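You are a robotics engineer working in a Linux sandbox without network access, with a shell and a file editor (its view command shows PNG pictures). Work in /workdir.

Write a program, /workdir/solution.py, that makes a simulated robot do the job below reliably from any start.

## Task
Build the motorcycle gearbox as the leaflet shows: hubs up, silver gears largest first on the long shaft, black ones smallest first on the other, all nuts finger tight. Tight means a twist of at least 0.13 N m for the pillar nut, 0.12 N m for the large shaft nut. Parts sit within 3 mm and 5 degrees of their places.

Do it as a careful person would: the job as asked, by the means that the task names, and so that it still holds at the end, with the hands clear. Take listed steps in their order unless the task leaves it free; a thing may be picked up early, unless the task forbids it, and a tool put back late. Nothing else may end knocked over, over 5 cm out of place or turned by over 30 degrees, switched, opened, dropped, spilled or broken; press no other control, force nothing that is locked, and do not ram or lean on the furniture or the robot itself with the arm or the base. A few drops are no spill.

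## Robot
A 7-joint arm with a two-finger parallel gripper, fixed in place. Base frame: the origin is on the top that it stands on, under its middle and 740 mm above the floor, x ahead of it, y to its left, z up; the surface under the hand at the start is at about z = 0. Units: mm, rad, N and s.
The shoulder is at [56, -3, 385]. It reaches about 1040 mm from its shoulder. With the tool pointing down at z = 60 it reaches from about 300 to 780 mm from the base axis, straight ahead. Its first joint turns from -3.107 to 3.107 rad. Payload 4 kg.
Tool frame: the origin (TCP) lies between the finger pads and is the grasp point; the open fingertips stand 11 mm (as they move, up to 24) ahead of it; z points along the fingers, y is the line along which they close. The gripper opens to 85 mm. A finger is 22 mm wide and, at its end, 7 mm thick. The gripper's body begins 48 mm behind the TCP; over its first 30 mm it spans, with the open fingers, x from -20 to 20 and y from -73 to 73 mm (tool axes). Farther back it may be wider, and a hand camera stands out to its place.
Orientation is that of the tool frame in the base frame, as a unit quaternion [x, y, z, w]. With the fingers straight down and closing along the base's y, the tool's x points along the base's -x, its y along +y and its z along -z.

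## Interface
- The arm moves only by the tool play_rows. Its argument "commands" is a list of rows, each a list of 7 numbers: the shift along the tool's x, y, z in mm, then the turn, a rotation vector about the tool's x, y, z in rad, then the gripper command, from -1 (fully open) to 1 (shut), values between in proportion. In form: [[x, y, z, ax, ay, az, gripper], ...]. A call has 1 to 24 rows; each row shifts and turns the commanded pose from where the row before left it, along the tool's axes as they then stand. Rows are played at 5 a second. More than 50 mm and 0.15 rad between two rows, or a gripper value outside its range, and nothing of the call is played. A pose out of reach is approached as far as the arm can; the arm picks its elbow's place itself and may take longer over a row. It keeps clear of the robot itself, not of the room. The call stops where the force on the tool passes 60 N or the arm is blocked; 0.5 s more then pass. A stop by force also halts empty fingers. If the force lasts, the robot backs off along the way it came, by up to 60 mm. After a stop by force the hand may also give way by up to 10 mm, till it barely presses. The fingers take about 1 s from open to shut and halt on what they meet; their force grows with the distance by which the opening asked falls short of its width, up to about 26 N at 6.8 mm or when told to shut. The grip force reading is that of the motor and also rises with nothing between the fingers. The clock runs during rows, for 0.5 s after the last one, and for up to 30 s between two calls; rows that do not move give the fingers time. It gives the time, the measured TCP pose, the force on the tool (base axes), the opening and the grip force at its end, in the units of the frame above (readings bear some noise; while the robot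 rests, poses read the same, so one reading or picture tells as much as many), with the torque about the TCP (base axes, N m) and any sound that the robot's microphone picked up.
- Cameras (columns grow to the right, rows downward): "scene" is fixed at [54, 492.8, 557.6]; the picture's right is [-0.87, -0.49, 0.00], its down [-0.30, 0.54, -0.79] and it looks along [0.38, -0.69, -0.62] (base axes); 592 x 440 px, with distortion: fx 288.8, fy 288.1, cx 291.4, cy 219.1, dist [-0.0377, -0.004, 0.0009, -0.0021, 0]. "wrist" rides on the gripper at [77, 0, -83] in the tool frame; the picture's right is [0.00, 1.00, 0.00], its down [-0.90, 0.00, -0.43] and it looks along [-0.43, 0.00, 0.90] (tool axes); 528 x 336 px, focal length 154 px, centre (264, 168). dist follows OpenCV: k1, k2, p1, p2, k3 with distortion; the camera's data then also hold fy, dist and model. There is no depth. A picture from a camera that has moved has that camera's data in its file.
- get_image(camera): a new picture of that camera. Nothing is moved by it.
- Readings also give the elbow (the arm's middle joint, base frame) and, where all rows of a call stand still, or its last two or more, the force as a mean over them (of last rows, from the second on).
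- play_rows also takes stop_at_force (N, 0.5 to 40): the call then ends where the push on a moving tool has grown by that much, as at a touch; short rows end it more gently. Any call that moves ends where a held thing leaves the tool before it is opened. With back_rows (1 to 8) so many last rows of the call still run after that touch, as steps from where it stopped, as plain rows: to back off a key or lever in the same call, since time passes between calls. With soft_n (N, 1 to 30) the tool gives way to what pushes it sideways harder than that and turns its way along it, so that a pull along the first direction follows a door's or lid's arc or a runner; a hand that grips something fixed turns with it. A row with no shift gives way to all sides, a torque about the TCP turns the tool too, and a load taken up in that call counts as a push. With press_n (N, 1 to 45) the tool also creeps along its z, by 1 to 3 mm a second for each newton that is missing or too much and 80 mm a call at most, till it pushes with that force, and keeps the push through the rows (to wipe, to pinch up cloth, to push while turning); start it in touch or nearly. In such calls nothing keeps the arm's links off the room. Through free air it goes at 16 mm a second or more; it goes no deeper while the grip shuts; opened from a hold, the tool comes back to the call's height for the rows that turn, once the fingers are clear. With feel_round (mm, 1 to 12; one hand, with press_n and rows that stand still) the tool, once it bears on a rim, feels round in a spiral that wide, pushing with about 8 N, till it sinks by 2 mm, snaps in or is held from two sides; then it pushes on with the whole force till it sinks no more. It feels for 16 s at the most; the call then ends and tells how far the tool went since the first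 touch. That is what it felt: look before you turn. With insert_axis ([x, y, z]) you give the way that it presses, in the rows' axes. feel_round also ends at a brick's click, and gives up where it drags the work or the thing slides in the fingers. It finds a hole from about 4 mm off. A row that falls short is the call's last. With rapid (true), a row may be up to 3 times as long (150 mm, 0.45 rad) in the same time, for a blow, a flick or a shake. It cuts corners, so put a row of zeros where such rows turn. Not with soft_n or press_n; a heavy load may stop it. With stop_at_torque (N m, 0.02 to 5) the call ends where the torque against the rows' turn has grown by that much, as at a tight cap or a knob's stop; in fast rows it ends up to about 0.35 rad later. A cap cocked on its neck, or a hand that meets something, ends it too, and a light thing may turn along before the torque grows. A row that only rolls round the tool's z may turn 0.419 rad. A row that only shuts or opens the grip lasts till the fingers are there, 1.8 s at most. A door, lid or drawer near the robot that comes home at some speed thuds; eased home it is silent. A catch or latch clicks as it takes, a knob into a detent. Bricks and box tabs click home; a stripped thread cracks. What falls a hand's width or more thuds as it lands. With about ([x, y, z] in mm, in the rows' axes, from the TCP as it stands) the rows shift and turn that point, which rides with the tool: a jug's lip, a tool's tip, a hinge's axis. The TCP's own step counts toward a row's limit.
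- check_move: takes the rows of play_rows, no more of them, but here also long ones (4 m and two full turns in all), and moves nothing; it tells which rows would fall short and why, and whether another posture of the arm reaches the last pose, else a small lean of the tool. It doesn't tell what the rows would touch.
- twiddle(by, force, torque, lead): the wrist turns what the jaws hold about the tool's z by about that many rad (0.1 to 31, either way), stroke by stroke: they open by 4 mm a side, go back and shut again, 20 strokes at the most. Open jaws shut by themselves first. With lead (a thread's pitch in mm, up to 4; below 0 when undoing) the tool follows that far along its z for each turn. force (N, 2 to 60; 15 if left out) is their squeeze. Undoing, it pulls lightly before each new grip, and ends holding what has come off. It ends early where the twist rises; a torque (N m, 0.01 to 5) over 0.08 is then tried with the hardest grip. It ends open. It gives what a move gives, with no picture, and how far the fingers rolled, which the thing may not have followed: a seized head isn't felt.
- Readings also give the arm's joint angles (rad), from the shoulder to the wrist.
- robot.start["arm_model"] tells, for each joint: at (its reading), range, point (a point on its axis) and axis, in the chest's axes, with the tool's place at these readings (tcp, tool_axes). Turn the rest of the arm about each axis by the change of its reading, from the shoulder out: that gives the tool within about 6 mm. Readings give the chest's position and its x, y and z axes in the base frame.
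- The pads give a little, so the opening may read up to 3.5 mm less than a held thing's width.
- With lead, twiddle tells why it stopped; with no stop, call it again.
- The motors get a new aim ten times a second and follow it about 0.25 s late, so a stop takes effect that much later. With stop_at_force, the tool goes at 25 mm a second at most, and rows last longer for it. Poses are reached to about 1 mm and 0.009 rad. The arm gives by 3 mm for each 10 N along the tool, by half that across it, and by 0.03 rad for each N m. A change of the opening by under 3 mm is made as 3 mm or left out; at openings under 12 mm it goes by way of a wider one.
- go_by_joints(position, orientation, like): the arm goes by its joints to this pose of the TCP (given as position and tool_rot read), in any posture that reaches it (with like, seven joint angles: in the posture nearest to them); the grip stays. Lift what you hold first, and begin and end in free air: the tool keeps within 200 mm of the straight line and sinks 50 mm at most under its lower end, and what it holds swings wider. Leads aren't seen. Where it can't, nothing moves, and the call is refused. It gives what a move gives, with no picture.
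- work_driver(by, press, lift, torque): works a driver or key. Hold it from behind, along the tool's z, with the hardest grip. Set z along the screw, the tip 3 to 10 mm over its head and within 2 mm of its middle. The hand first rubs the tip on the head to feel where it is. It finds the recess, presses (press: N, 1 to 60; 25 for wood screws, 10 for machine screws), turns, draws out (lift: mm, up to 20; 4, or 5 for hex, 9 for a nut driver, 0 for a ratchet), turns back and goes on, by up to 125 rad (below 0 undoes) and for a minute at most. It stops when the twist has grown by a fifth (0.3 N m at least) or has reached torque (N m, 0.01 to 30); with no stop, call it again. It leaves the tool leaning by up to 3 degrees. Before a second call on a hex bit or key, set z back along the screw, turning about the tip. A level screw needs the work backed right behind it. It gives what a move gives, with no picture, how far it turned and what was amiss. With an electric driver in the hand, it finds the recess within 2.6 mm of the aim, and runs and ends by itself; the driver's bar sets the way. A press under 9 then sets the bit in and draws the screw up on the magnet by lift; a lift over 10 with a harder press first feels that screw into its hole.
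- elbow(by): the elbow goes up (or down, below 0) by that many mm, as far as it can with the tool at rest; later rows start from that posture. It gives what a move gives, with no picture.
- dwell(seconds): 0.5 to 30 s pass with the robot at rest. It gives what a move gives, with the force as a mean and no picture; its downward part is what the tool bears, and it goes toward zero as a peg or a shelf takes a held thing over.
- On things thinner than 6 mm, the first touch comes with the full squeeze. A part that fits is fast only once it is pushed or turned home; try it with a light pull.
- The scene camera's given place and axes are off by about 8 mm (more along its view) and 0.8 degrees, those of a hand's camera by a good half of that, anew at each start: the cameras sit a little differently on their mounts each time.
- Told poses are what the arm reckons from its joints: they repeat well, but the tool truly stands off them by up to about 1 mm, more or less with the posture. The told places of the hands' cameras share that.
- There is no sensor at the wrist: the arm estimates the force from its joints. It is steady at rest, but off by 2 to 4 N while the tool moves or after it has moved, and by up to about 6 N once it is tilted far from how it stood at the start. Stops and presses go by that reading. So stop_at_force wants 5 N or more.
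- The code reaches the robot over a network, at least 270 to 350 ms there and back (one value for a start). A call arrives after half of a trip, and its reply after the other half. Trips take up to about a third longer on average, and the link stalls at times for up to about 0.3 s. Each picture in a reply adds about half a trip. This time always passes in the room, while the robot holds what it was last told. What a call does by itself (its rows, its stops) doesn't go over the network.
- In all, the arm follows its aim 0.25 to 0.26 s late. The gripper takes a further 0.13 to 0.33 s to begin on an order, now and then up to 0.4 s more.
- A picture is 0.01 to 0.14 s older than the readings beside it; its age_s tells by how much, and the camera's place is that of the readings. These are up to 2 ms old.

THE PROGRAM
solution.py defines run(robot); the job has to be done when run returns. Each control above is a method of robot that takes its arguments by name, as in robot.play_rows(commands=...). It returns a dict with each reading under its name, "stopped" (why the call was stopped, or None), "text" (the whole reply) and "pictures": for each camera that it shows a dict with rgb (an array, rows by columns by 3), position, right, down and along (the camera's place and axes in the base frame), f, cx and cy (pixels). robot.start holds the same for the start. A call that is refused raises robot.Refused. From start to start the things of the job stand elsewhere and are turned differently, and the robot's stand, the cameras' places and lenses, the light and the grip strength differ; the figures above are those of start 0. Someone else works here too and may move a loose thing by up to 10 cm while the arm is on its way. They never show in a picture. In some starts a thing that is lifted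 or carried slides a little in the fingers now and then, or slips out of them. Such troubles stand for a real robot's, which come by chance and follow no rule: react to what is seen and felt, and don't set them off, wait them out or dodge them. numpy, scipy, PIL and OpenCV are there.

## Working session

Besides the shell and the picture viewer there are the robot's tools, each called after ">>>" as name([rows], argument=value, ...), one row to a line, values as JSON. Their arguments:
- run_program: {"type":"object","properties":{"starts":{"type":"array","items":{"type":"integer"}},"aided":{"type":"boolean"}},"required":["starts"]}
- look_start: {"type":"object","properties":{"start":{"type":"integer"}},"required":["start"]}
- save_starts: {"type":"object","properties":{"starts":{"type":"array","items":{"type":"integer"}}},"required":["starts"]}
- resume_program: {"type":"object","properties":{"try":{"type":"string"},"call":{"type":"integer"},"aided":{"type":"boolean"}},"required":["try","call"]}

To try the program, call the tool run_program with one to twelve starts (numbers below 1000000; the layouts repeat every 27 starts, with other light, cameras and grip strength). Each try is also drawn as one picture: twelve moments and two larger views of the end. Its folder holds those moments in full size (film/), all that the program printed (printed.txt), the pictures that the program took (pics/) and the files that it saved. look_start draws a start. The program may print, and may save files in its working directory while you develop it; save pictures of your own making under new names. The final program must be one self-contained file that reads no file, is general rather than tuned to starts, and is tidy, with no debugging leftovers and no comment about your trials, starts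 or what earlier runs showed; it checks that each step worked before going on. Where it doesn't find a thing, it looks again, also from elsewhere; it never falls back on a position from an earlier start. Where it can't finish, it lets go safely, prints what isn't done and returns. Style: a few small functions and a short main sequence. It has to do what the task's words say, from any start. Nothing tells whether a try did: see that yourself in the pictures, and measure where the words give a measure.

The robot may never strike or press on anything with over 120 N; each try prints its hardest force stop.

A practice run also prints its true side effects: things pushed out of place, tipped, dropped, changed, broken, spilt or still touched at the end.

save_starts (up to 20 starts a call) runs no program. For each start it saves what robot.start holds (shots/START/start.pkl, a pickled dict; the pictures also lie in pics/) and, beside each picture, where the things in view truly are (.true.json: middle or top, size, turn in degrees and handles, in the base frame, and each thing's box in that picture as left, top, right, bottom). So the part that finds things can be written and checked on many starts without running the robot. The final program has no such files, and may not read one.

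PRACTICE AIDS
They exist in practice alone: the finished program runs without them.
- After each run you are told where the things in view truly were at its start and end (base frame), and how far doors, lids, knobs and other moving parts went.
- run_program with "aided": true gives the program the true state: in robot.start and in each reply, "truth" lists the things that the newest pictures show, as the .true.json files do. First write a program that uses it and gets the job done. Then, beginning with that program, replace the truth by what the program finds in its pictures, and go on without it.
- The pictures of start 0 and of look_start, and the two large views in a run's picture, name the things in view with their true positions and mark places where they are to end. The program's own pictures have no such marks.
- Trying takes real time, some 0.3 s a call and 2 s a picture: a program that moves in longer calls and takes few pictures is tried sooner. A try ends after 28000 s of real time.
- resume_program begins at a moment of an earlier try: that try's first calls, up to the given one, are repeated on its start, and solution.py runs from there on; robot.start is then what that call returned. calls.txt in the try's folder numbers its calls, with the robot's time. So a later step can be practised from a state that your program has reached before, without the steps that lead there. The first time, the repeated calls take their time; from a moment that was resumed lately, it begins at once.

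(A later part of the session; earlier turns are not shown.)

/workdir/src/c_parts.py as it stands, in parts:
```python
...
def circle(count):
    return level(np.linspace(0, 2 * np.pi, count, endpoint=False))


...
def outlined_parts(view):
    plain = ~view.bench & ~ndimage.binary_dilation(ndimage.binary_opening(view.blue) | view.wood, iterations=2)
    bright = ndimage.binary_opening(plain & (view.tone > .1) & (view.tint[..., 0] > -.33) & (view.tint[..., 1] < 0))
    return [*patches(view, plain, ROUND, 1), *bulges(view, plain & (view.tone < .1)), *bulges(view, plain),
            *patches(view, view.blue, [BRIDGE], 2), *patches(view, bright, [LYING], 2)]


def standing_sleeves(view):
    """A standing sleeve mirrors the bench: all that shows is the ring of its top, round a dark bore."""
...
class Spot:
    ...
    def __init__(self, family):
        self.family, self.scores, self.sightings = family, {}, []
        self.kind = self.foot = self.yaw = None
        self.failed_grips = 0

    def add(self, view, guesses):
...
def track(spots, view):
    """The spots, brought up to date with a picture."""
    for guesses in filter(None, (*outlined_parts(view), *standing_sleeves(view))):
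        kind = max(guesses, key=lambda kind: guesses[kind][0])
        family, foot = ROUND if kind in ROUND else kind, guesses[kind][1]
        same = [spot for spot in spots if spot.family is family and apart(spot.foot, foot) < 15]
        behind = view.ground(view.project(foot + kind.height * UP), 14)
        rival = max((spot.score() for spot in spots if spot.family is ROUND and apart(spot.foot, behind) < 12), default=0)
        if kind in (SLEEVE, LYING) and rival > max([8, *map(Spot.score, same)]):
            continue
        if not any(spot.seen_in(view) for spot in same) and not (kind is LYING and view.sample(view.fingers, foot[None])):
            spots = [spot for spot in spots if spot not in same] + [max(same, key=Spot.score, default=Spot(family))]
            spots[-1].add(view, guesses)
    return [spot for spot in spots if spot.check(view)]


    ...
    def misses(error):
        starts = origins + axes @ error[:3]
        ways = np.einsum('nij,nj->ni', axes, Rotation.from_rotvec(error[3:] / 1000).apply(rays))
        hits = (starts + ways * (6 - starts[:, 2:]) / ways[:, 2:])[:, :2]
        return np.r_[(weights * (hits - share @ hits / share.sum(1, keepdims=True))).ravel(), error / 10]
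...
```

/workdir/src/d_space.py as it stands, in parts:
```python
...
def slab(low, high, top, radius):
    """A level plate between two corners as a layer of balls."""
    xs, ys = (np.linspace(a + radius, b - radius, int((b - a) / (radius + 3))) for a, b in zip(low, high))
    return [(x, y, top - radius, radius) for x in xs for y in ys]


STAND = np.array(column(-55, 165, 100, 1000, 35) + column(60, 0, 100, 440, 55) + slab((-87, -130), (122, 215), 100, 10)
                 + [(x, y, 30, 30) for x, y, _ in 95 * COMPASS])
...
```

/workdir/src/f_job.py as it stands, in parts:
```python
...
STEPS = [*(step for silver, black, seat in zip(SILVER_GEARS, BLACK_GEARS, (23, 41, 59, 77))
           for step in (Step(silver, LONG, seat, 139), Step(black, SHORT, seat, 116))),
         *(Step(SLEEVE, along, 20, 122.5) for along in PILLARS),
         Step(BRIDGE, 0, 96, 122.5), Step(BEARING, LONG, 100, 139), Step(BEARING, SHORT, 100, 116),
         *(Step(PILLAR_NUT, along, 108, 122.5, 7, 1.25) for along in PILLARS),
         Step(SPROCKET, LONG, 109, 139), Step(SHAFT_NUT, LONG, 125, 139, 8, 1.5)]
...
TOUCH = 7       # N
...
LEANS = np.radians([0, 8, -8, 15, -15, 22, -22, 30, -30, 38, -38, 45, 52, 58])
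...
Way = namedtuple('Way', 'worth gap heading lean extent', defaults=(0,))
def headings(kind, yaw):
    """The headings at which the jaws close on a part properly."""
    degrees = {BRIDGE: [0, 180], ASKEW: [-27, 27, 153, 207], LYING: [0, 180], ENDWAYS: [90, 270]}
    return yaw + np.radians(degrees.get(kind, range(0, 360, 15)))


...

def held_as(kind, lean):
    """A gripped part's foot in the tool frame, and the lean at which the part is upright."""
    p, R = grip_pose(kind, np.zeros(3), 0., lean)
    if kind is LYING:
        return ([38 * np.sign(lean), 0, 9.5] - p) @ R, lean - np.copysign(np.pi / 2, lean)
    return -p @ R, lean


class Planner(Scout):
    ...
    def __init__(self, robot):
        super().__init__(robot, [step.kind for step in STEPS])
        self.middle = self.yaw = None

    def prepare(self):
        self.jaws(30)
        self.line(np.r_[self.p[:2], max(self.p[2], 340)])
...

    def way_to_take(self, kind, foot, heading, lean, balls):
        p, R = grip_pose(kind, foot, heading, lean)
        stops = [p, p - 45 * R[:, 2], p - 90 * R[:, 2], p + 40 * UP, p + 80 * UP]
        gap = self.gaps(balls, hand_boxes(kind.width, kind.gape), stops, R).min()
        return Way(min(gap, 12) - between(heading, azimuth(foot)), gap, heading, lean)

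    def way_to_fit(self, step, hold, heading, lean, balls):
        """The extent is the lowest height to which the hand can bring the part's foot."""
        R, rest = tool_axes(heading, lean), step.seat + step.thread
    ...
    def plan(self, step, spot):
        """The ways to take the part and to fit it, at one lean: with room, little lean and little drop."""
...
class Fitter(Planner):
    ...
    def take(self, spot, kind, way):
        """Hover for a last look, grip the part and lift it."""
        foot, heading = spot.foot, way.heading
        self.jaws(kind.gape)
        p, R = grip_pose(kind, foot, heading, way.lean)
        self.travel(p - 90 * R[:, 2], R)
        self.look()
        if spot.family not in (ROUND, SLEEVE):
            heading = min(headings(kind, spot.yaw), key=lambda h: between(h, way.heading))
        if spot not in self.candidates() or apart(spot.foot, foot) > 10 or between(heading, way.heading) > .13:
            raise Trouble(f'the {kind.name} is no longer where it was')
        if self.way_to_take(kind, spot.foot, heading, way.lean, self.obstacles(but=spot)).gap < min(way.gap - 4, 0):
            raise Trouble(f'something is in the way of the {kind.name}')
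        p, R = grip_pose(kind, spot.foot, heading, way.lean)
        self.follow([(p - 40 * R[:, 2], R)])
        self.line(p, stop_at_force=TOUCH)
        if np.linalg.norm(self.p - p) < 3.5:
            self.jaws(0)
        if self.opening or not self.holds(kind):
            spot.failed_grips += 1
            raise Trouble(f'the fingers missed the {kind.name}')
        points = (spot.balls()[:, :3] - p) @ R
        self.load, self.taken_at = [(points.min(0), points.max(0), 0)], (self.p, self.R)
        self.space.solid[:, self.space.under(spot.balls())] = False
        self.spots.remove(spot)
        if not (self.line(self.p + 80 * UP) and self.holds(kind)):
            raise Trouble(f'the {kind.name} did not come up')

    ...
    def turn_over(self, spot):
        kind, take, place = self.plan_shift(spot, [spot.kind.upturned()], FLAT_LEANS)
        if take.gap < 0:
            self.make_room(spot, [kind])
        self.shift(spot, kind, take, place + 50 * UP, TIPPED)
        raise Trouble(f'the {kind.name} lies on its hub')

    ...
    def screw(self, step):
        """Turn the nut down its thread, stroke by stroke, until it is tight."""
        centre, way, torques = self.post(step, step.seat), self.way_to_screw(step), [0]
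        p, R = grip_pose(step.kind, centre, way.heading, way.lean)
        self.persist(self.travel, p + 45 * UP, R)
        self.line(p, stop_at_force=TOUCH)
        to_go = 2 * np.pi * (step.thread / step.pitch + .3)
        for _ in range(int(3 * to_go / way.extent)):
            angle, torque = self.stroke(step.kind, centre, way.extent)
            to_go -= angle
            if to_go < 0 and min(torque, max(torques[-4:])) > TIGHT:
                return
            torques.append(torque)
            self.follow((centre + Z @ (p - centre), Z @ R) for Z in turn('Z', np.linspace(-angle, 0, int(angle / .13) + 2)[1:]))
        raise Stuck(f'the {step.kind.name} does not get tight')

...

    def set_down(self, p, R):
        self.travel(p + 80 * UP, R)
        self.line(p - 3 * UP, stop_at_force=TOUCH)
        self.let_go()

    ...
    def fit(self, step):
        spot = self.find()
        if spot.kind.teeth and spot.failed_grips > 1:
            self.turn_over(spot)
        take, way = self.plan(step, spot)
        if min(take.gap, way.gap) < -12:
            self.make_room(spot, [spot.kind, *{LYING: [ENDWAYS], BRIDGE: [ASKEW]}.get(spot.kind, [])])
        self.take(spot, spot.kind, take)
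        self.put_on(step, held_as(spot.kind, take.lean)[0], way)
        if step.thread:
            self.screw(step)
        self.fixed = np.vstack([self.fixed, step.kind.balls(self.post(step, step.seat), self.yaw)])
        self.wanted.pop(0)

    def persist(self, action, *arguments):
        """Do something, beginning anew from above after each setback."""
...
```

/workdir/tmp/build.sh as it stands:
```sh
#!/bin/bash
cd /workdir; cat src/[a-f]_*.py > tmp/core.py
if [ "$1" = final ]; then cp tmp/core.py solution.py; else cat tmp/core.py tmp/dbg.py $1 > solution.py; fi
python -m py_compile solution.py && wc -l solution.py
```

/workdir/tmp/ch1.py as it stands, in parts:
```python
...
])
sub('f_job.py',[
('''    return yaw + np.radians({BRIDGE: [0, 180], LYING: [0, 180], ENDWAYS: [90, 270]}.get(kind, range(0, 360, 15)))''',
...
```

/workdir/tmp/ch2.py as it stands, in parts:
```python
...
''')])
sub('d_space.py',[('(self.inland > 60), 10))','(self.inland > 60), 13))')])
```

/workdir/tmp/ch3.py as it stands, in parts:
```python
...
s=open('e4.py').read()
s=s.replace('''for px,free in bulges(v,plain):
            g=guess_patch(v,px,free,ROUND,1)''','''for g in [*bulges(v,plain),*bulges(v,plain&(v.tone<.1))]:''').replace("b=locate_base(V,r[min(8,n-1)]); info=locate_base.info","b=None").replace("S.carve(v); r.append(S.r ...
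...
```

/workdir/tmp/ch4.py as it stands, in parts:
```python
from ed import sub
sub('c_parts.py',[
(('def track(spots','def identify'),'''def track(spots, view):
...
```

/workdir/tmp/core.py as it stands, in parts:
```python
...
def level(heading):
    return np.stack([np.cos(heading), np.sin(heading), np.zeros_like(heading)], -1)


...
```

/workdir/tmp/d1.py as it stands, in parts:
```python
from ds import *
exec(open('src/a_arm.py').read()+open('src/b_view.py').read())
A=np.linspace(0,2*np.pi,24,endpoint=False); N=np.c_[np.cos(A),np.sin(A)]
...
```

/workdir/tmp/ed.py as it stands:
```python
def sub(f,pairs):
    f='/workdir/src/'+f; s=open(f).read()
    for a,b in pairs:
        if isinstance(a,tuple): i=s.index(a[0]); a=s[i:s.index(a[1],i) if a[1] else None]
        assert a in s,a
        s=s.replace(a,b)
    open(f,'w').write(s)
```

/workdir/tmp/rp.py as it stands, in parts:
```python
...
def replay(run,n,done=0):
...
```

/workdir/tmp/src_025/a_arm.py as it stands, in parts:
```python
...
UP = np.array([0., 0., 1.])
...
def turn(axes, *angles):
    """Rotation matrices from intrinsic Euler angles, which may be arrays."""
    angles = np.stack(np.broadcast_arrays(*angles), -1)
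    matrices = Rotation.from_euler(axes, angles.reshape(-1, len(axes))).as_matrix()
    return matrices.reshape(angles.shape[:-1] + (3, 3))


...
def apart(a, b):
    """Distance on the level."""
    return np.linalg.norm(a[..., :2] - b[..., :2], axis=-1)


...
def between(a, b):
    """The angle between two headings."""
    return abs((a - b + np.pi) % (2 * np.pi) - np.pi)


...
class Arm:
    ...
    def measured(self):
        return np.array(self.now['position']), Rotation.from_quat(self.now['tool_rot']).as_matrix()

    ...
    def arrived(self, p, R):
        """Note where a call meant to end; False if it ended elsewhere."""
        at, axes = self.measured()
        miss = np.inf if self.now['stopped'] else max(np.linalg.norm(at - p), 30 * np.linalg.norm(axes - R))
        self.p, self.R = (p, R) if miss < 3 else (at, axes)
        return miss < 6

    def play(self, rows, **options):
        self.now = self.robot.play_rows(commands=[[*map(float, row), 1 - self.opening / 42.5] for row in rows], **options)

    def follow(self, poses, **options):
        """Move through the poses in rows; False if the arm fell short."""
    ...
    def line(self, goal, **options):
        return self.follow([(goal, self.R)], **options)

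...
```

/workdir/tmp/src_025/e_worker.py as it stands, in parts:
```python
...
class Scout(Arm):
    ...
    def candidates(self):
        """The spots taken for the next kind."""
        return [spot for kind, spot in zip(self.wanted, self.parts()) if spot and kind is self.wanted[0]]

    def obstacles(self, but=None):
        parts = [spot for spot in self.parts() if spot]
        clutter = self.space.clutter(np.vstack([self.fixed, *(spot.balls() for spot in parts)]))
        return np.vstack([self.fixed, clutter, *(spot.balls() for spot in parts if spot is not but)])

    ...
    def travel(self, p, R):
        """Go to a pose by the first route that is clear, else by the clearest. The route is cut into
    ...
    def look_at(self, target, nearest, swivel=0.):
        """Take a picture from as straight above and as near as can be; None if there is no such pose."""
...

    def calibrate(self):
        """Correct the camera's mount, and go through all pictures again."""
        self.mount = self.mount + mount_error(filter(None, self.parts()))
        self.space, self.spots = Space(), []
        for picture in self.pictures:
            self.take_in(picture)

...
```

```bash
cd /workdir/tmp; cat > ch5.py <<'E'
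from ed import sub
sub('a_arm.py',[
(('''        at, axes = self.measured()
        miss =''','''    def play'''),'''        at, axes = self.measured()
        miss = max(np.linalg.norm(at - p), 30 * np.linalg.norm(axes - R))
        there = miss < 8 and not self.now['stopped'] and 'out of reach' not in self.now['text']
        self.p, self.R = (p, R) if there else (at, axes)
        return there or (miss < 5 and not self.now['stopped'])

''')])
sub('c_parts.py',[
('''    for guesses in filter(None, (*outlined_parts(view), *standing_sleeves(view))):
''','''    found = filter(None, (*outlined_parts(view), *standing_sleeves(view)))
    for guesses in sorted(found, key=lambda guesses: -max(guess[0] for guess in guesses.values())):
'''),
('''        self.failed_grips = 0
''',''),
])
sub('d_space.py',[('slab((-87, -130), (122, 215), 100, 10)','slab((-95, -138), (130, 223), 108, 10)')])
sub('f_job.py',[
('''        self.middle = self.yaw = None

''','''        self.middle = self.yaw = None
        self.misses = []    # the place and way of each grip that failed

'''),
('''    def way_to_take(self, kind, foot, heading, lean, balls):
''','''    def missed(self, foot):
        return [way for place, way in self.misses if apart(place, foot) < 15]

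    def way_to_take(self, kind, foot, heading, lean, balls):
        """A way like one that has failed here counts as tighter."""
'''),
('''stops, R).min()
        return Way(min(gap, 12)''','''stops, R).min()
        for way in self.missed(foot):
            if between(way.heading, heading) < .6 and abs(way.lean - lean) < .2:
                gap = min(gap, 2) - 3
        return Way(min(gap, 12)'''),
('''            spot.failed_grips += 1
''','''            self.misses.append((spot.foot, way))
'''),
('''        if spot.kind.teeth and spot.failed_grips > 1:
            self.turn_over(spot)
        take, way = self.plan(step, spot)
''','''        if spot.kind.teeth and len(self.missed(spot.foot)) > 1:
            self.turn_over(spot)
        take, way = self.plan(step, spot)
        if take.gap < -2:
            self.look_round(spot.foot)
            take, way = self.plan(step, spot)
'''),
('''        self.persist(self.travel, p + 45 * UP, R)
        self.line(p, stop_at_force=TOUCH)
''','''        self.persist(self.reach_down, p, R)
'''),
('''            self.follow((centre + Z @ (p - centre), Z @ R) for Z in turn('Z', np.linspace(-angle, 0, int(angle / .13) + 2)[1:]))
''','''            turns = turn('Z', np.linspace(-angle, 0, int(abs(angle) / .13) + 2)[1:])
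            if not self.follow((centre + Z @ (p - centre), Z @ R) for Z in turns):
                self.persist(self.reach_down, p, R)
'''),
('''    def set_down(self, p, R):
        self.travel(p + 80 * UP, R)
        self.line(p - 3 * UP, stop_at_force=TOUCH)
''','''    def reach_down(self, p, R, height=45):
        self.travel(p + height * UP, R)
        self.line(p, stop_at_force=TOUCH)

    def set_down(self, p, R):
        self.reach_down(p - 3 * UP, R, 83)
'''),
])
sub('e_worker.py',[
('''    def calibrate(self):''','''    def look_round(self, place):
        """Look from high up at the room all round a place, since what hasn't been seen counts as solid."""
        for way in circle(6):
            self.look_at(place + 100 * way, 400)

    def calibrate(self):''')])
E
python ch5.py; ./build.sh; cat > e3.py <<'E'
from rp import *
F,P=replay('026_start242',49,13)
spot=[s for s in F.candidates() if s.foot[0]<200][0]; t,w=F.plan(STEPS[13],spot); print(np.array(t),np.array(w))
balls=F.obstacles(but=spot)
for l in LEANS[:11]:
    t=max(F.way_to_take(spot.kind,spot.foot,h,l,balls) for h in headings(spot.kind,0)); w=max(F.way_to_fit(STEPS[13],held_as(spot.kind,l)[0],h,l,balls) for h in headings(spot.kind,0))
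    print(round(np.degrees(l)),round(t.gap),round(np.degrees(t.heading)),round(w.gap),end=' | ')
E
OMP_NUM_THREADS=1 python e3.py
```

```text
1195 solution.py
[-11.98 -11.85   1.49  -0.14   0.  ] [  4.91   5.     0.    -0.14 115.  ]
0 -65 75 5 | 8 -52 210 5 | -8 -14 75 5 | 15 -59 330 5 | -15 -14 75 5 | 22 -64 0 5 | -22 -14 60 5 | 30 -60 150 5 | -30 -13 45 5 | 38 -59 150 5 | -38 -15 15 5 | 
```

```bash
cd /workdir/tmp; cat > ch6.py <<'E'
from ed import sub
sub('f_job.py',[
('''def held_as(kind''','''def lift(heading, lean):
    """The way up after a grip: a little back along the way that the hand came."""
    return 80 * (UP - np.clip(lean, -.3, .3) * level(heading))


def held_as(kind'''),
('p + 40 * UP, p + 80 * UP]','p + lift(heading, lean) / 2, p + lift(heading, lean)]'),
('self.line(self.p + 80 * UP) and','self.line(self.p + lift(heading, way.lean)) and'),
])
E
python ch6.py; ./build.sh; OMP_NUM_THREADS=1 python e3.py; echo; cat o1.py | head -40
```

```text
1200 solution.py
[-3.47 -3.34  1.23 -0.26  0.  ] [  4.91   5.     0.    -0.26 115.  ]
0 -65 75 5 | 8 -21 300 5 | -8 -10 75 5 | 15 -52 330 5 | -15 -3 75 5 | 22 -63 180 5 | -22 -3 45 5 | 30 -54 150 5 | -30 -7 15 5 | 38 -59 150 5 | -38 -11 0 5 | 
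from ds import *
exec(open('tmp/core.py').read())
from multiprocessing import Pool
class Fake:
    start=dict(position=[300,0,380],tool_rot=[0,1,0,0])
def one(r):
    D=data(r); F=Fitter(Fake()); t=time.time(); F.mount=np.load(r+'/err.npy')[0]
    for w in D['views']: F.take_in(w['pic'])
    b=np.load(r+'/base.npy'); F.middle,F.yaw=b[:3],b[3]
    F.fixed = np.vstack([STAND, np.c_[F.middle + BASE[:, :3] @ turn('Z', F.yaw).T, BASE[:, 3]]])
    out=f"{D['s']} base r={apart(F.middle,SHOULDER):.0f} walls={len(F.space.walls)} nb={len(F.obstacles())} t={time.time()-t:.0f}"; t=time.time()
    for i,step in enumerate(STEPS):
        spot=F.parts()[0]
        if not spot: out+=f'\n  missing {step.kind.name}'; F.wanted.pop(0); continue
        take,way=F.plan(step,spot)
        out+=f" |{i}{'L' if spot.kind is LYING else ''} l{np.degrees(take.lean):.0f} d{way.extent-step.seat-step.thread:.0f}"+(f" GAPS {take.gap:.0f},{way.gap:.0f} r={apart(spot.foot,SHOULDER):.0f}" if take.gap<4 or way.gap<2 else '')
        if min(take.gap,way.gap)<-12:
            try: k,t2,(p,R)=F.plan_shift(spot); out+=f' SHIFT {k.width} {t2.gap:.0f} l{np.degrees(t2.lean):.0f} to {p.round()}'
            except Trouble as e: out+=str(e)
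        if step.thread: w=F.way_to_screw(step); out+=f" scr l{np.degrees(w.lean):.0f} s{np.degrees(w.extent):.0f} g{w.gap:.0f}"
        F.space.solid[:, F.space.under(spot.balls())] = False; F.spots.remove(spot)
        F.fixed = np.vstack([F.fixed, step.kind.balls(F.post(step, step.seat), F.yaw)]); F.wanted.pop(0)
    return out+f' t={time.time()-t:.0f}'
with Pool(2) as p:
    for o in p.imap(one,[r for r in RUNS if r[-3:] in sys.argv[1:] or len(sys.argv)<2]): print(o,flush=True)
```

>>> run_program(starts=[245,258,255,269,264,265,267,259,244,251,248,256])

```text
start 245: the program ran to its end; ended at 1593 s after 723 calls; force stops 0; side effects: none; picture: runs/027_start245/film.png
truly, at the start (base frame, mm): largest silver gear middle [482.0, 41.0, 9.0], turned 36.0 degrees; smallest black gear middle [322.0, 496.0, 9.0], turned -139.0 degrees; large silver gear middle [369.0, 277.0, 9.0], turned -11.0 degrees; small black gear middle [134.0, 514.0, 9.0], turned 0.0 degrees; small silver gear middle [270.0, -47.0, 9.0], turned 173.0 degrees; large black gear middle [264.0, 554.0, 9.0], turned -86.0 degrees; smallest silver gear middle [379.0, -39.0, 9.0], turned -66.0 degrees; largest black gear middle [50.0, 428.0, 9.0], turned -125.0 degrees; pillar sleeve middle [260.0, 634.0, 38.0], turned -92.0 degrees; red shaft bearing middle [394.0, 378.0, 5.0], turned 147.0 degrees; pillar sleeve middle [116.0, 572.0, 38.0], turned 175.0 degrees; red shaft bearing middle [208.0, 86.0, 5.0], turned -16.0 degrees; bearing bridge middle [489.0, 655.0, 6.0], turned -79.0 degrees; front sprocket middle [392.0, 147.0, 8.0], turned -150.0 degrees; pillar nut middle [390.0, 484.0, 6.0], turned 114.0 degrees; pillar nut middle [436.0, 294.0, 6.0], turned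 -67.0 degrees
truly, at the end (base frame, mm): largest silver gear middle [250.0, 279.0, 32.0], turned -150.0 degrees; smallest black gear middle [250.0, 321.0, 32.0], turned -135.0 degrees; large silver gear middle [250.0, 279.0, 50.0], turned -13.0 degrees; small black gear middle [250.0, 321.0, 50.0], turned 2.0 degrees; small silver gear middle [250.0, 279.0, 68.0], turned -119.0 degrees; large black gear middle [250.0, 321.0, 68.0], turned -83.0 degrees; largest black gear middle [250.0, 321.0, 86.0], turned -158.0 degrees; pillar sleeve middle [250.0, 370.0, 58.0], turned 143.0 degrees; red shaft bearing middle [250.0, 321.0, 104.0], turned 13.0 degrees; bearing bridge middle [250.0, 300.0, 102.0], turned -90.0 degrees; front sprocket middle [250.0, 279.0, 117.0], turned -141.0 degrees; pillar nut middle [250.0, 230.0, 113.0], turned 87.0 degrees; pillar nut middle [250.0, 370.0, 113.0], turned -167.0 degrees; large shaft nut middle [250.0, 279.0, 131.0], turned 29.0 degrees; leaflet middle [574.0, 334.0, 133.0], turned -90.0 degrees
The gearbox is built.

start 258: the program ran to its end; ended at 1174 s after 540 calls; force stops 0; side effects: none; picture: runs/027_start258/film.png
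truly, at the start (base frame, mm): largest silver gear middle [112.0, -477.0, 9.0], turned 30.0 degrees; large silver gear middle [-20.0, -244.0, 9.0], turned -161.0 degrees; small black gear middle [301.0, 147.0, 9.0], turned -139.0 degrees; small silver gear middle [128.0, -180.0, 9.0], turned 19.0 degrees; large black gear middle [718.0, 260.0, 9.0], turned 158.0 degrees; smallest silver gear middle [260.0, -254.0, 9.0], turned 126.0 degrees; largest black gear middle [576.0, 178.0, 9.0], turned -59.0 degrees; pillar sleeve middle [431.0, 236.0, 38.0], turned 78.0 degrees; red shaft bearing middle [68.0, -283.0, 5.0], turned 114.0 degrees; pillar sleeve middle [609.0, 231.0, 38.0], turned -37.0 degrees; red shaft bearing middle [108.0, -344.0, 5.0], turned 131.0 degrees; bearing bridge middle [385.0, -144.0, 6.0], turned -137.0 degrees; front sprocket middle [187.0, -389.0, 8.0], turned 21.0 degrees; pillar nut middle [392.0, 193.0, 6.0], turned 118.0 degrees; pillar nut middle [270.0, -180.0, 6.0], turned 145.0 degrees; large shaft nut middle [23.0, -396.0, 6.0], turned -126.0 degrees
truly, at the end (base frame, mm): largest silver gear middle [268.0, -85.0, 32.0], turned 42.0 degrees; smallest black gear middle [298.0, -56.0, 32.0], turned -172.0 degrees; large silver gear middle [255.0, -208.0, 15.0], turned -64.0 degrees; small black gear middle [301.0, 147.0, 9.0], turned -139.0 degrees; small silver gear middle [128.0, -180.0, 9.0], turned 19.0 degrees; large black gear middle [718.0, 260.0, 9.0], turned 158.0 degrees; smallest silver gear middle [260.0, -254.0, 9.0], turned 126.0 degrees; largest black gear middle [576.0, 178.0, 9.0], turned -59.0 degrees; pillar sleeve middle [431.0, 236.0, 38.0], turned 78.0 degrees; red shaft bearing middle [68.0, -283.0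, 5.0], turned 114.0 degrees; pillar sleeve middle [609.0, 231.0, 38.0], turned -37.0 degrees; red shaft bearing middle [108.0, -344.0, 5.0], turned 131.0 degrees; bearing bridge middle [385.0, -144.0, 6.0], turned -137.0 degrees; front sprocket middle [187.0, -389.0, 8.0], turned 21.0 degrees; pillar nut middle [392.0, 193.0, 6.0], turned 118.0 degrees; large shaft nut middle [23.0, -396.0, 6.0], turned -126.0 degrees
Stopped: the large silver gear is not in sight. Not done: large silver gear, small black gear, small silver gear, large black gear, smallest silver gear, largest black gear, pillar sleeve, pillar sleeve, bearing bridge, shaft bearing, shaft bearing, pillar nut, pillar nut, front sprocket, large shaft nut

start 255: the program ran to its end; ended at 1459 s after 608 calls; force stops 0; side effects: none; picture: runs/027_start255/film.png
truly, at the start (base frame, mm): largest silver gear middle [389.0, 410.0, 9.0], turned 31.0 degrees; smallest black gear middle [-75.0, 341.0, 9.0], turned -164.0 degrees; large silver gear middle [776.0, 203.0, 9.0], turned -72.0 degrees; small black gear middle [57.0, 434.0, 9.0], turned -177.0 degrees; small silver gear middle [378.0, 104.0, 9.0], turned -110.0 degrees; large black gear middle [221.0, 232.0, 9.0], turned 163.0 degrees; smallest silver gear middle [851.0, 227.0, 9.0], turned 69.0 degrees; largest black gear middle [182.0, 93.0, 9.0], turned -78.0 degrees; pillar sleeve middle [292.0, 365.0, 38.0], turned 29.0 degrees; red shaft bearing middle [567.0, 321.0, 5.0], turned -26.0 degrees; pillar sleeve middle [134.0, 247.0, 9.0], turned -6.0 degrees; red shaft bearing middle [651.0, 395.0, 5.0], turned -76.0 degrees; bearing bridge middle [179.0, 314.0, 6.0], turned 2.0 degrees; front sprocket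 middle [686.0, 473.0, 8.0], turned -86.0 degrees; pillar nut middle [266.0, 411.0, 6.0], turned 24.0 degrees; pillar nut middle [740.0, 268.0, 6.0], turned 141.0 degrees
truly, at the end (base frame, mm): largest silver gear middle [421.0, 250.0, 32.0], turned 45.0 degrees; large silver gear middle [421.0, 250.0, 50.0], turned -46.0 degrees; small silver gear middle [421.0, 250.0, 68.0], turned -97.0 degrees; largest black gear middle [379.0, 250.0, 86.0], turned -123.0 degrees; pillar sleeve middle [470.0, 250.0, 58.0], turned -1.0 degrees; red shaft bearing middle [379.0, 250.0, 104.0], turned -20.0 degrees; pillar sleeve middle [330.0, 250.0, 58.0], turned -45.0 degrees; bearing bridge middle [400.0, 250.0, 102.0], turned 0.0 degrees; front sprocket middle [421.0, 250.0, 117.0], turned 56.0 degrees; pillar nut middle [470.0, 250.0, 113.0], turned -1.0 degrees; pillar nut middle [330.0, 250.0, 113.0], turned 138.0 degrees; large shaft nut middle [421.0, 250.0, 131.0], turned -59.0 degrees; leaflet middle [392.0, 581.0, 133.0], turned -4.0 degrees
The gearbox is built.

start 269: the program ran to its end; ended at 1554 s after 614 calls; force stops 0; side effects: none; picture: runs/027_start269/film.png
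truly, at the start (base frame, mm): largest silver gear middle [660.0, 185.0, 9.0], turned -8.0 degrees; smallest black gear middle [163.0, 326.0, 9.0], turned 117.0 degrees; large silver gear middle [666.0, -85.0, 9.0], turned 165.0 degrees; small black gear middle [263.0, -142.0, 9.0], turned -165.0 degrees; small silver gear middle [728.0, 30.0, 9.0], turned -40.0 degrees; large black gear middle [487.0, 147.0, 9.0], turned -158.0 degrees; smallest silver gear middle [493.0, 235.0, 9.0], turned -88.0 degrees; largest black gear middle [554.0, -85.0, 9.0], turned 9.0 degrees; pillar sleeve middle [341.0, 6.0, 38.0], turned -179.0 degrees; red shaft bearing middle [761.0, -96.0, 5.0], turned -127.0 degrees; pillar sleeve middle [238.0, 51.0, 38.0], turned 85.0 degrees; red shaft bearing middle [752.0, 247.0, 5.0], turned -53.0 degrees; bearing bridge middle [339.0, 187.0, 6.0], turned -8.0 degrees; front sprocket middle [861.0, 283.0, 8.0], turned -80.0 degrees; pillar nut middle [108.0, 228.0, 6.0], turned -65.0 degrees; pillar nut middle [821.0, 30.0, 6.0], turned 149.0 degrees
truly, at the end (base frame, mm): largest silver gear middle [521.0, 50.0, 32.0], turned 71.0 degrees; smallest black gear middle [479.0, 50.0, 32.0], turned 75.0 degrees; large silver gear middle [521.0, 50.0, 50.0], turned 177.0 degrees; small black gear middle [479.0, 50.0, 50.0], turned -30.0 degrees; small silver gear middle [521.0, 50.0, 68.0], turned -40.0 degrees; large black gear middle [479.0, 50.0, 68.0], turned -179.0 degrees; smallest silver gear middle [521.0, 50.0, 86.0], turned -30.0 degrees; largest black gear middle [479.0, 50.0, 86.0], turned 14.0 degrees; pillar sleeve middle [570.0, 50.0, 58.0], turned -179.0 degrees; red shaft bearing middle [521.0, 50.0, 104.0], turned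 -110.0 degrees; pillar sleeve middle [430.0, 51.0, 58.0], turned 86.0 degrees; red shaft bearing middle [479.0, 50.0, 104.0], turned -79.0 degrees; bearing bridge middle [500.0, 50.0, 102.0], turned 0.0 degrees; front sprocket middle [861.0, 283.0, 8.0], turned -80.0 degrees; pillar nut middle [108.0, 228.0, 6.0], turned -65.0 degrees; pillar nut middle [570.0, 50.0, 113.0], turned 127.0 degrees
Stopped: the pillar nut is out of reach. Not done: pillar nut, front sprocket, large shaft nut

start 264: the program ran to its end; ended at 1213 s after 435 calls; force stops 0; side effects: gb gear24 is still touched; picture: runs/027_start264/film.png
truly, at the start (base frame, mm): largest silver gear middle [470.0, 163.0, 9.0], turned 151.0 degrees; smallest black gear middle [-37.0, 285.0, 9.0], turned 134.0 degrees; large silver gear middle [228.0, 25.0, 9.0], turned 169.0 degrees; small black gear middle [111.0, 619.0, 9.0], turned -58.0 degrees; small silver gear middle [298.0, -62.0, 9.0], turned 78.0 degrees; large black gear middle [-138.0, 382.0, 9.0], turned -57.0 degrees; smallest silver gear middle [429.0, -51.0, 9.0], turned -149.0 degrees; largest black gear middle [235.0, 329.0, 9.0], turned -118.0 degrees; pillar sleeve middle [63.0, 425.0, 38.0], turned 104.0 degrees; red shaft bearing middle [327.0, 50.0, 5.0], turned -43.0 degrees; pillar sleeve middle [61.0, 391.0, 10.0], turned 63.0 degrees; red shaft bearing middle [285.0, 126.0, 5.0], turned 59.0 degrees; bearing bridge middle [126.0, 443.0, 6.0], turned -50.0 degrees; front sprocket middle [568.0, 73.0, 8.0], turned 31.0 degrees; pillar nut middle [146.0, 332.0, 6.0], turned 63.0 degrees; pillar nut middle [288.0, 255.0, 6.0], turned 52.0 degrees
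truly, at the end (base frame, mm): largest silver gear middle [156.0, 197.0, 32.0], turned 165.0 degrees; large silver gear middle [156.0, 197.0, 50.0], turned 166.0 degrees; small black gear middle [127.0, 227.0, 50.0], turned -176.0 degrees; small silver gear middle [156.0, 198.0, 68.0], turned 95.0 degrees; large black gear middle [217.0, 277.0, 9.0], turned -111.0 degrees; smallest silver gear middle [157.0, 197.0, 86.0], turned -123.0 degrees; largest black gear middle [127.0, 227.0, 108.0], turned -15.0 degrees; pillar sleeve middle [191.0, 162.0, 58.0], turned 119.0 degrees; red shaft bearing middle [327.0, 50.0, 5.0], turned -43.0 degrees; pillar sleeve middle [92.0, 262.0, 58.0], turned -90.0 degrees; red shaft bearing middle [285.0, 126.0, 5.0], turned 59.0 degrees; bearing bridge middle [140.0, 210.0, 122.0], turned 137.0 degrees; front sprocket middle [568.0, 73.0, 8.0], turned 31.0 degrees; pillar nut middle [146.0, 332.0, 6.0], turned 63.0 degrees; pillar nut middle [288.0, 255.0, 6.0], turned 52.0 degrees; large shaft nut middle [347.0, -14.0, 6.0], turned 177.0 degrees
Stopped: the bearing bridge does not go down to its seat. Not done: bearing bridge, shaft bearing, shaft bearing, pillar nut, pillar nut, front sprocket, large shaft nut

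start 265: the program ran to its end; ended at 1552 s after 674 calls; force stops 0; side effects: none; picture: runs/027_start265/film.png
truly, at the start (base frame, mm): largest silver gear middle [278.0, -458.0, 9.0], turned 41.0 degrees; smallest black gear middle [629.0, 47.0, 9.0], turned -114.0 degrees; large silver gear middle [27.0, -208.0, 9.0], turned 132.0 degrees; small black gear middle [327.0, 241.0, 9.0], turned -88.0 degrees; small silver gear middle [83.0, -421.0, 9.0], turned 130.0 degrees; large black gear middle [714.0, 81.0, 9.0], turned 64.0 degrees; smallest silver gear middle [226.0, -258.0, 9.0], turned -44.0 degrees; largest black gear middle [508.0, 109.0, 9.0], turned 124.0 degrees; pillar sleeve middle [552.0, 1.0, 50.0], turned -3.0 degrees; red shaft bearing middle [345.0, -173.0, 5.0], turned -4.0 degrees; pillar sleeve middle [397.0, -23.0, 44.0], turned -56.0 degrees; red shaft bearing middle [303.0, -286.0, 5.0], turned -131.0 degrees; bearing bridge middle [524.0, -36.0, 6.0], turned 42.0 degrees; front sprocket middle [174.0, -173.0, 8.0], turned 66.0 degrees; pillar nut middle [337.0, 117.0, 6.0], turned -87.0 degrees; pillar nut middle [119.0, -262.0, 6.0], turned -71.0 degrees
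truly, at the end (base frame, mm): largest silver gear middle [303.0, -50.0, 32.0], turned -177.0 degrees; large silver gear middle [303.0, -50.0, 50.0], turned -115.0 degrees; small silver gear middle [303.0, -50.0, 68.0], turned -135.0 degrees; pillar sleeve middle [269.0, -85.0, 58.0], turned -48.0 degrees; red shaft bearing middle [333.0, -20.0, 104.0], turned -70.0 degrees; bearing bridge middle [319.0, -35.0, 102.0], turned -135.0 degrees; front sprocket middle [303.0, -50.0, 117.0], turned 107.0 degrees; pillar nut middle [368.0, 14.0, 113.0], turned -142.0 degrees; pillar nut middle [269.0, -85.0, 113.0], turned 107.0 degrees; large shaft nut middle [303.0, -50.0, 131.0], turned -104.0 degrees; leaflet middle [596.0, -213.0, 133.0], turned -139.0 degrees
The gearbox is built.

start 267: the program ran to its end; ended at 1743 s after 778 calls; force stops 0; side effects: none; picture: runs/027_start267/film.png
truly, at the start (base frame, mm): largest silver gear middle [419.0, -189.0, 9.0], turned -129.0 degrees; smallest black gear middle [202.0, 259.0, 9.0], turned 150.0 degrees; large silver gear middle [211.0, -92.0, 9.0], turned -124.0 degrees; small black gear middle [264.0, 499.0, 9.0], turned 11.0 degrees; small silver gear middle [322.0, -208.0, 9.0], turned 80.0 degrees; large black gear middle [270.0, 433.0, 9.0], turned 177.0 degrees; smallest silver gear middle [201.0, -362.0, 9.0], turned 156.0 degrees; largest black gear middle [510.0, 425.0, 9.0], turned 31.0 degrees; pillar sleeve middle [159.0, 411.0, 38.0], turned -99.0 degrees; red shaft bearing middle [384.0, -42.0, 5.0], turned -40.0 degrees; pillar sleeve middle [144.0, 277.0, 38.0], turned 71.0 degrees; red shaft bearing middle [76.0, -258.0, 5.0], turned -51.0 degrees; bearing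 bridge middle [365.0, 278.0, 6.0], turned -85.0 degrees; front sprocket middle [303.0, -84.0, 8.0], turned -3.0 degrees; pillar nut middle [258.0, 264.0, 6.0], turned 61.0 degrees; pillar nut middle [362.0, -293.0, 6.0], turned -74.0 degrees
truly, at the end (base frame, mm): largest silver gear middle [250.0, 79.0, 32.0], turned -30.0 degrees; large silver gear middle [250.0, 79.0, 50.0], turned -47.0 degrees; small silver gear middle [250.0, 79.0, 68.0], turned 179.0 degrees; largest black gear middle [250.0, 121.0, 86.0], turned -69.0 degrees; pillar sleeve middle [250.0, 170.0, 58.0], turned -114.0 degrees; pillar sleeve middle [250.0, 30.0, 58.0], turned 56.0 degrees; red shaft bearing middle [250.0, 121.0, 104.0], turned 90.0 degrees; bearing bridge middle [250.0, 100.0, 102.0], turned -90.0 degrees; front sprocket middle [250.0, 79.0, 117.0], turned -20.0 degrees; pillar nut middle [250.0, 30.0, 113.0], turned 148.0 degrees; pillar nut middle [250.0, 170.0, 113.0], turned -7.0 degrees; large shaft nut middle [250.0, 79.0, 131.0], turned 1.0 degrees; leaflet middle [568.0, 135.0, 133.0], turned -82.0 degrees
The gearbox is built.

start 259: the program ran to its end; ended at 1578 s after 635 calls; force stops 0; side effects: none; picture: runs/027_start259/film.png
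truly, at the start (base frame, mm): largest silver gear middle [242.0, -147.0, 9.0], turned -172.0 degrees; smallest black gear middle [402.0, -206.0, 9.0], turned 126.0 degrees; large silver gear middle [496.0, -53.0, 9.0], turned 12.0 degrees; small black gear middle [679.0, -384.0, 9.0], turned 55.0 degrees; small silver gear middle [500.0, -332.0, 9.0], turned -56.0 degrees; large black gear middle [892.0, -486.0, 9.0], turned 57.0 degrees; smallest silver gear middle [190.0, -231.0, 9.0], turned -125.0 degrees; largest black gear middle [987.0, -44.0, 9.0], turned -113.0 degrees; pillar sleeve middle [910.0, -191.0, 38.0], turned 90.0 degrees; red shaft bearing middle [168.0, -327.0, 5.0], turned 161.0 degrees; pillar sleeve middle [863.0, -175.0, 38.0], turned -42.0 degrees; red shaft bearing middle [326.0, -220.0, 5.0], turned -147.0 degrees; bearing bridge middle [716.0, -297.0, 6.0], turned 12.0 degrees; front sprocket middle [338.0, -346.0, 8.0], turned 73.0 degrees; pillar nut middle [590.0, -89.0, 6.0], turned -179.0 degrees; pillar nut middle [342.0, -147.0, 6.0], turned -78.0 degrees
truly, at the end (base frame, mm): largest silver gear middle [529.0, -200.0, 32.0], turned -173.0 degrees; smallest black gear middle [571.0, -200.0, 32.0], turned 146.0 degrees; large silver gear middle [529.0, -200.0, 50.0], turned -9.0 degrees; small black gear middle [571.0, -200.0, 50.0], turned -20.0 degrees; small silver gear middle [529.0, -200.0, 68.0], turned -51.0 degrees; large black gear middle [571.0, -200.0, 68.0], turned 11.0 degrees; smallest silver gear middle [529.0, -200.0, 86.0], turned -90.0 degrees; largest black gear middle [571.0, -200.0, 86.0], turned -105.0 degrees; pillar sleeve middle [620.0, -200.0, 58.0], turned -61.0 degrees; red shaft bearing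 middle [571.0, -200.0, 104.0], turned -137.0 degrees; pillar sleeve middle [480.0, -200.0, 58.0], turned -54.0 degrees; bearing bridge middle [550.0, -201.0, 102.0], turned 0.0 degrees; front sprocket middle [529.0, -200.0, 117.0], turned 94.0 degrees; pillar nut middle [620.0, -200.0, 113.0], turned 147.0 degrees; pillar nut middle [480.0, -200.0, 113.0], turned -85.0 degrees; large shaft nut middle [529.0, -200.0, 131.0], turned 61.0 degrees
The gearbox is built.

start 244: the program ran to its end; ended at 1664 s after 716 calls; force stops 0; side effects: none; picture: runs/027_start244/film.png
truly, at the start (base frame, mm): largest silver gear middle [324.0, -270.0, 9.0], turned -103.0 degrees; smallest black gear middle [360.0, -159.0, 9.0], turned 23.0 degrees; large silver gear middle [163.0, -307.0, 9.0], turned 89.0 degrees; small black gear middle [755.0, 52.0, 9.0], turned -89.0 degrees; small silver gear middle [-6.0, -164.0, 9.0], turned -69.0 degrees; large black gear middle [469.0, 40.0, 9.0], turned 115.0 degrees; smallest silver gear middle [88.0, -376.0, 9.0], turned -122.0 degrees; largest black gear middle [191.0, 126.0, 9.0], turned 127.0 degrees; pillar sleeve middle [584.0, 194.0, 38.0], turned 64.0 degrees; red shaft bearing middle [434.0, -52.0, 5.0], turned -91.0 degrees; pillar sleeve middle [514.0, 200.0, 38.0], turned 147.0 degrees; red shaft bearing middle [106.0, -237.0, 5.0], turned -74.0 degrees; bearing bridge middle [608.0, 258.0, 6.0], turned -69.0 degrees; front sprocket middle [313.0, -498.0, 8.0], turned 40.0 degrees; pillar nut middle [797.0, 176.0, 6.0], turned -102.0 degrees; pillar nut middle [248.0, -232.0, 6.0], turned 104.0 degrees
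truly, at the end (base frame, mm): largest silver gear middle [303.0, -50.0, 32.0], turned -49.0 degrees; large silver gear middle [303.0, -50.0, 50.0], turned 159.0 degrees; small silver gear middle [303.0, -50.0, 68.0], turned 52.0 degrees; pillar sleeve middle [269.0, -85.0, 58.0], turned 63.0 degrees; red shaft bearing middle [333.0, -20.0, 104.0], turned 21.0 degrees; bearing bridge middle [318.0, -35.0, 102.0], turned -135.0 degrees; front sprocket middle [303.0, -50.0, 117.0], turned -69.0 degrees; pillar nut middle [368.0, 14.0, 113.0], turned 67.0 degrees; pillar nut middle [269.0, -85.0, 113.0], turned -175.0 degrees; large shaft nut middle [303.0, -50.0, 131.0], turned -165.0 degrees; leaflet middle [560.0, -280.0, 133.0], turned -133.0 degrees
The gearbox is built.

start 251: the program ran to its end; ended at 1631 s after 671 calls; force stops 0; side effects: none; picture: runs/027_start251/film.png
truly, at the start (base frame, mm): largest silver gear middle [41.0, -250.0, 9.0], turned -113.0 degrees; smallest black gear middle [506.0, 311.0, 9.0], turned 144.0 degrees; large silver gear middle [450.0, 85.0, 9.0], turned -127.0 degrees; small black gear middle [365.0, 305.0, 9.0], turned -163.0 degrees; small silver gear middle [413.0, -103.0, 9.0], turned -104.0 degrees; large black gear middle [762.0, 262.0, 9.0], turned -106.0 degrees; smallest silver gear middle [171.0, -319.0, 9.0], turned 85.0 degrees; largest black gear middle [274.0, 198.0, 9.0], turned -43.0 degrees; pillar sleeve middle [598.0, 14.0, 38.0], turned 25.0 degrees; red shaft bearing middle [493.0, -122.0, 5.0], turned -165.0 degrees; pillar sleeve middle [349.0, 122.0, 38.0], turned -162.0 degrees; red shaft bearing middle [340.0, -403.0, 5.0], turned 54.0 degrees; bearing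 bridge middle [784.0, 109.0, 6.0], turned 33.0 degrees; front sprocket middle [147.0, -182.0, 8.0], turned 175.0 degrees; pillar nut middle [535.0, 82.0, 6.0], turned 28.0 degrees; pillar nut middle [386.0, -170.0, 6.0], turned 134.0 degrees
truly, at the end (base frame, mm): largest silver gear middle [303.0, -50.0, 32.0], turned -2.0 degrees; large silver gear middle [303.0, -50.0, 50.0], turned -141.0 degrees; small silver gear middle [303.0, -50.0, 68.0], turned 151.0 degrees; pillar sleeve middle [269.0, -84.0, 58.0], turned 39.0 degrees; red shaft bearing middle [333.0, -20.0, 104.0], turned -25.0 degrees; bearing bridge middle [319.0, -35.0, 102.0], turned -135.0 degrees; front sprocket middle [303.0, -50.0, 117.0], turned -140.0 degrees; pillar nut middle [368.0, 14.0, 113.0], turned 12.0 degrees; pillar nut middle [269.0, -85.0, 113.0], turned -141.0 degrees; large shaft nut middle [303.0, -50.0, 131.0], turned -130.0 degrees; leaflet middle [576.0, -244.0, 133.0], turned -133.0 degrees
The gearbox is built.

start 248: the program ran to its end; ended at 1663 s after 778 calls; force stops 0; side effects: none; picture: runs/027_start248/film.png
truly, at the start (base frame, mm): largest silver gear middle [298.0, 78.0, 9.0], turned -155.0 degrees; smallest black gear middle [272.0, 820.0, 9.0], turned 139.0 degrees; large silver gear middle [391.0, 430.0, 9.0], turned -6.0 degrees; small black gear middle [63.0, 462.0, 9.0], turned -145.0 degrees; small silver gear middle [399.0, 313.0, 9.0], turned -90.0 degrees; large black gear middle [179.0, 740.0, 9.0], turned -23.0 degrees; smallest silver gear middle [281.0, 193.0, 9.0], turned -31.0 degrees; largest black gear middle [272.0, 656.0, 9.0], turned 125.0 degrees; pillar sleeve middle [208.0, 582.0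, 38.0], turned -30.0 degrees; red shaft bearing middle [359.0, -40.0, 5.0], turned -137.0 degrees; pillar sleeve middle [395.0, 669.0, 38.0], turned -25.0 degrees; red shaft bearing middle [410.0, 131.0, 5.0], turned -99.0 degrees; bearing bridge middle [475.0, 667.0, 6.0], turned 81.0 degrees; front sprocket middle [398.0, 41.0, 8.0], turned -5.0 degrees; pillar nut middle [272.0, 556.0, 6.0], turned -175.0 degrees; pillar nut middle [366.0, 223.0, 6.0], turned 88.0 degrees
truly, at the end (base frame, mm): largest silver gear middle [250.0, 379.0, 32.0], turned -105.0 degrees; large silver gear middle [250.0, 379.0, 50.0], turned 4.0 degrees; pillar sleeve middle [250.0, 470.0, 58.0], turned -30.0 degrees; red shaft bearing middle [250.0, 421.0, 104.0], turned -66.0 degrees; bearing bridge middle [250.0, 400.0, 102.0], turned 90.0 degrees; front sprocket middle [250.0, 379.0, 117.0], turned 54.0 degrees; pillar nut middle [250.0, 330.0, 113.0], turned 164.0 degrees; pillar nut middle [250.0, 470.0, 113.0], turned 87.0 degrees; large shaft nut middle [250.0, 379.0, 131.0], turned 89.0 degrees; leaflet middle [591.0, 331.0, 133.0], turned -93.0 degrees
The gearbox is built.

start 256: the program ran to its end; ended at 1024 s after 448 calls; force stops 1, the hardest at 61 N; side effects: none; picture: runs/027_start256/film.png
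truly, at the start (base frame, mm): largest silver gear middle [519.0, 8.0, 9.0], turned -163.0 degrees; smallest black gear middle [436.0, 72.0, 9.0], turned -43.0 degrees; large silver gear middle [407.0, -217.0, 9.0], turned 116.0 degrees; small black gear middle [374.0, 157.0, 9.0], turned -81.0 degrees; small silver gear middle [830.0, -156.0, 9.0], turned 11.0 degrees; large black gear middle [151.0, -88.0, 9.0], turned 21.0 degrees; smallest silver gear middle [537.0, -145.0, 9.0], turned -78.0 degrees; largest black gear middle [137.0, 267.0, 9.0], turned -98.0 degrees; pillar sleeve middle [159.0, 112.0, 38.0], turned -58.0 degrees; red shaft bearing middle [787.0, -284.0, 5.0], turned 1.0 degrees; pillar sleeve middle [301.0, 349.0, 38.0], turned 30.0 degrees; red shaft bearing middle [604.0, -300.0, 5.0], turned -159.0 degrees; bearing bridge middle [253.0, 234.0, 6.0], turned 42.0 degrees; front sprocket middle [718.0, -120.0, 8.0], turned -79.0 degrees; pillar nut middle [401.0, 320.0, 6.0], turned -84.0 degrees; pillar nut middle [604.0, -201.0, 6.0], turned 71.0 degrees
truly, at the end (base frame, mm): largest silver gear middle [404.0, -50.0, 32.0], turned 93.0 degrees; smallest black gear middle [483.0, -37.0, 14.0], turned 50.0 degrees; large silver gear middle [407.0, -217.0, 9.0], turned 116.0 degrees; small black gear middle [374.0, 157.0, 9.0], turned -81.0 degrees; small silver gear middle [830.0, -156.0, 9.0], turned 11.0 degrees; large black gear middle [151.0, -88.0, 9.0], turned 21.0 degrees; smallest silver gear middle [537.0, -145.0, 9.0], turned -78.0 degrees; largest black gear middle [137.0, 267.0, 9.0], turned -98.0 degrees; pillar sleeve middle [159.0, 112.0, 38.0], turned -58.0 degrees; red shaft bearing middle [787.0, -284.0, 5.0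], turned 1.0 degrees; pillar sleeve middle [301.0, 349.0, 38.0], turned 30.0 degrees; red shaft bearing middle [604.0, -300.0, 5.0], turned -159.0 degrees; bearing bridge middle [253.0, 234.0, 6.0], turned 42.0 degrees; front sprocket middle [718.0, -123.0, 8.0], turned -79.0 degrees; pillar nut middle [401.0, 320.0, 6.0], turned -84.0 degrees; pillar nut middle [604.0, -201.0, 6.0], turned 71.0 degrees
Stopped: the smallest black gear is not in sight. Not done: smallest black gear, large silver gear, small black gear, small silver gear, large black gear, smallest silver gear, largest black gear, pillar sleeve, pillar sleeve, bearing bridge, shaft bearing, shaft bearing, pillar nut, pillar nut, front sprocket, large shaft nut
```

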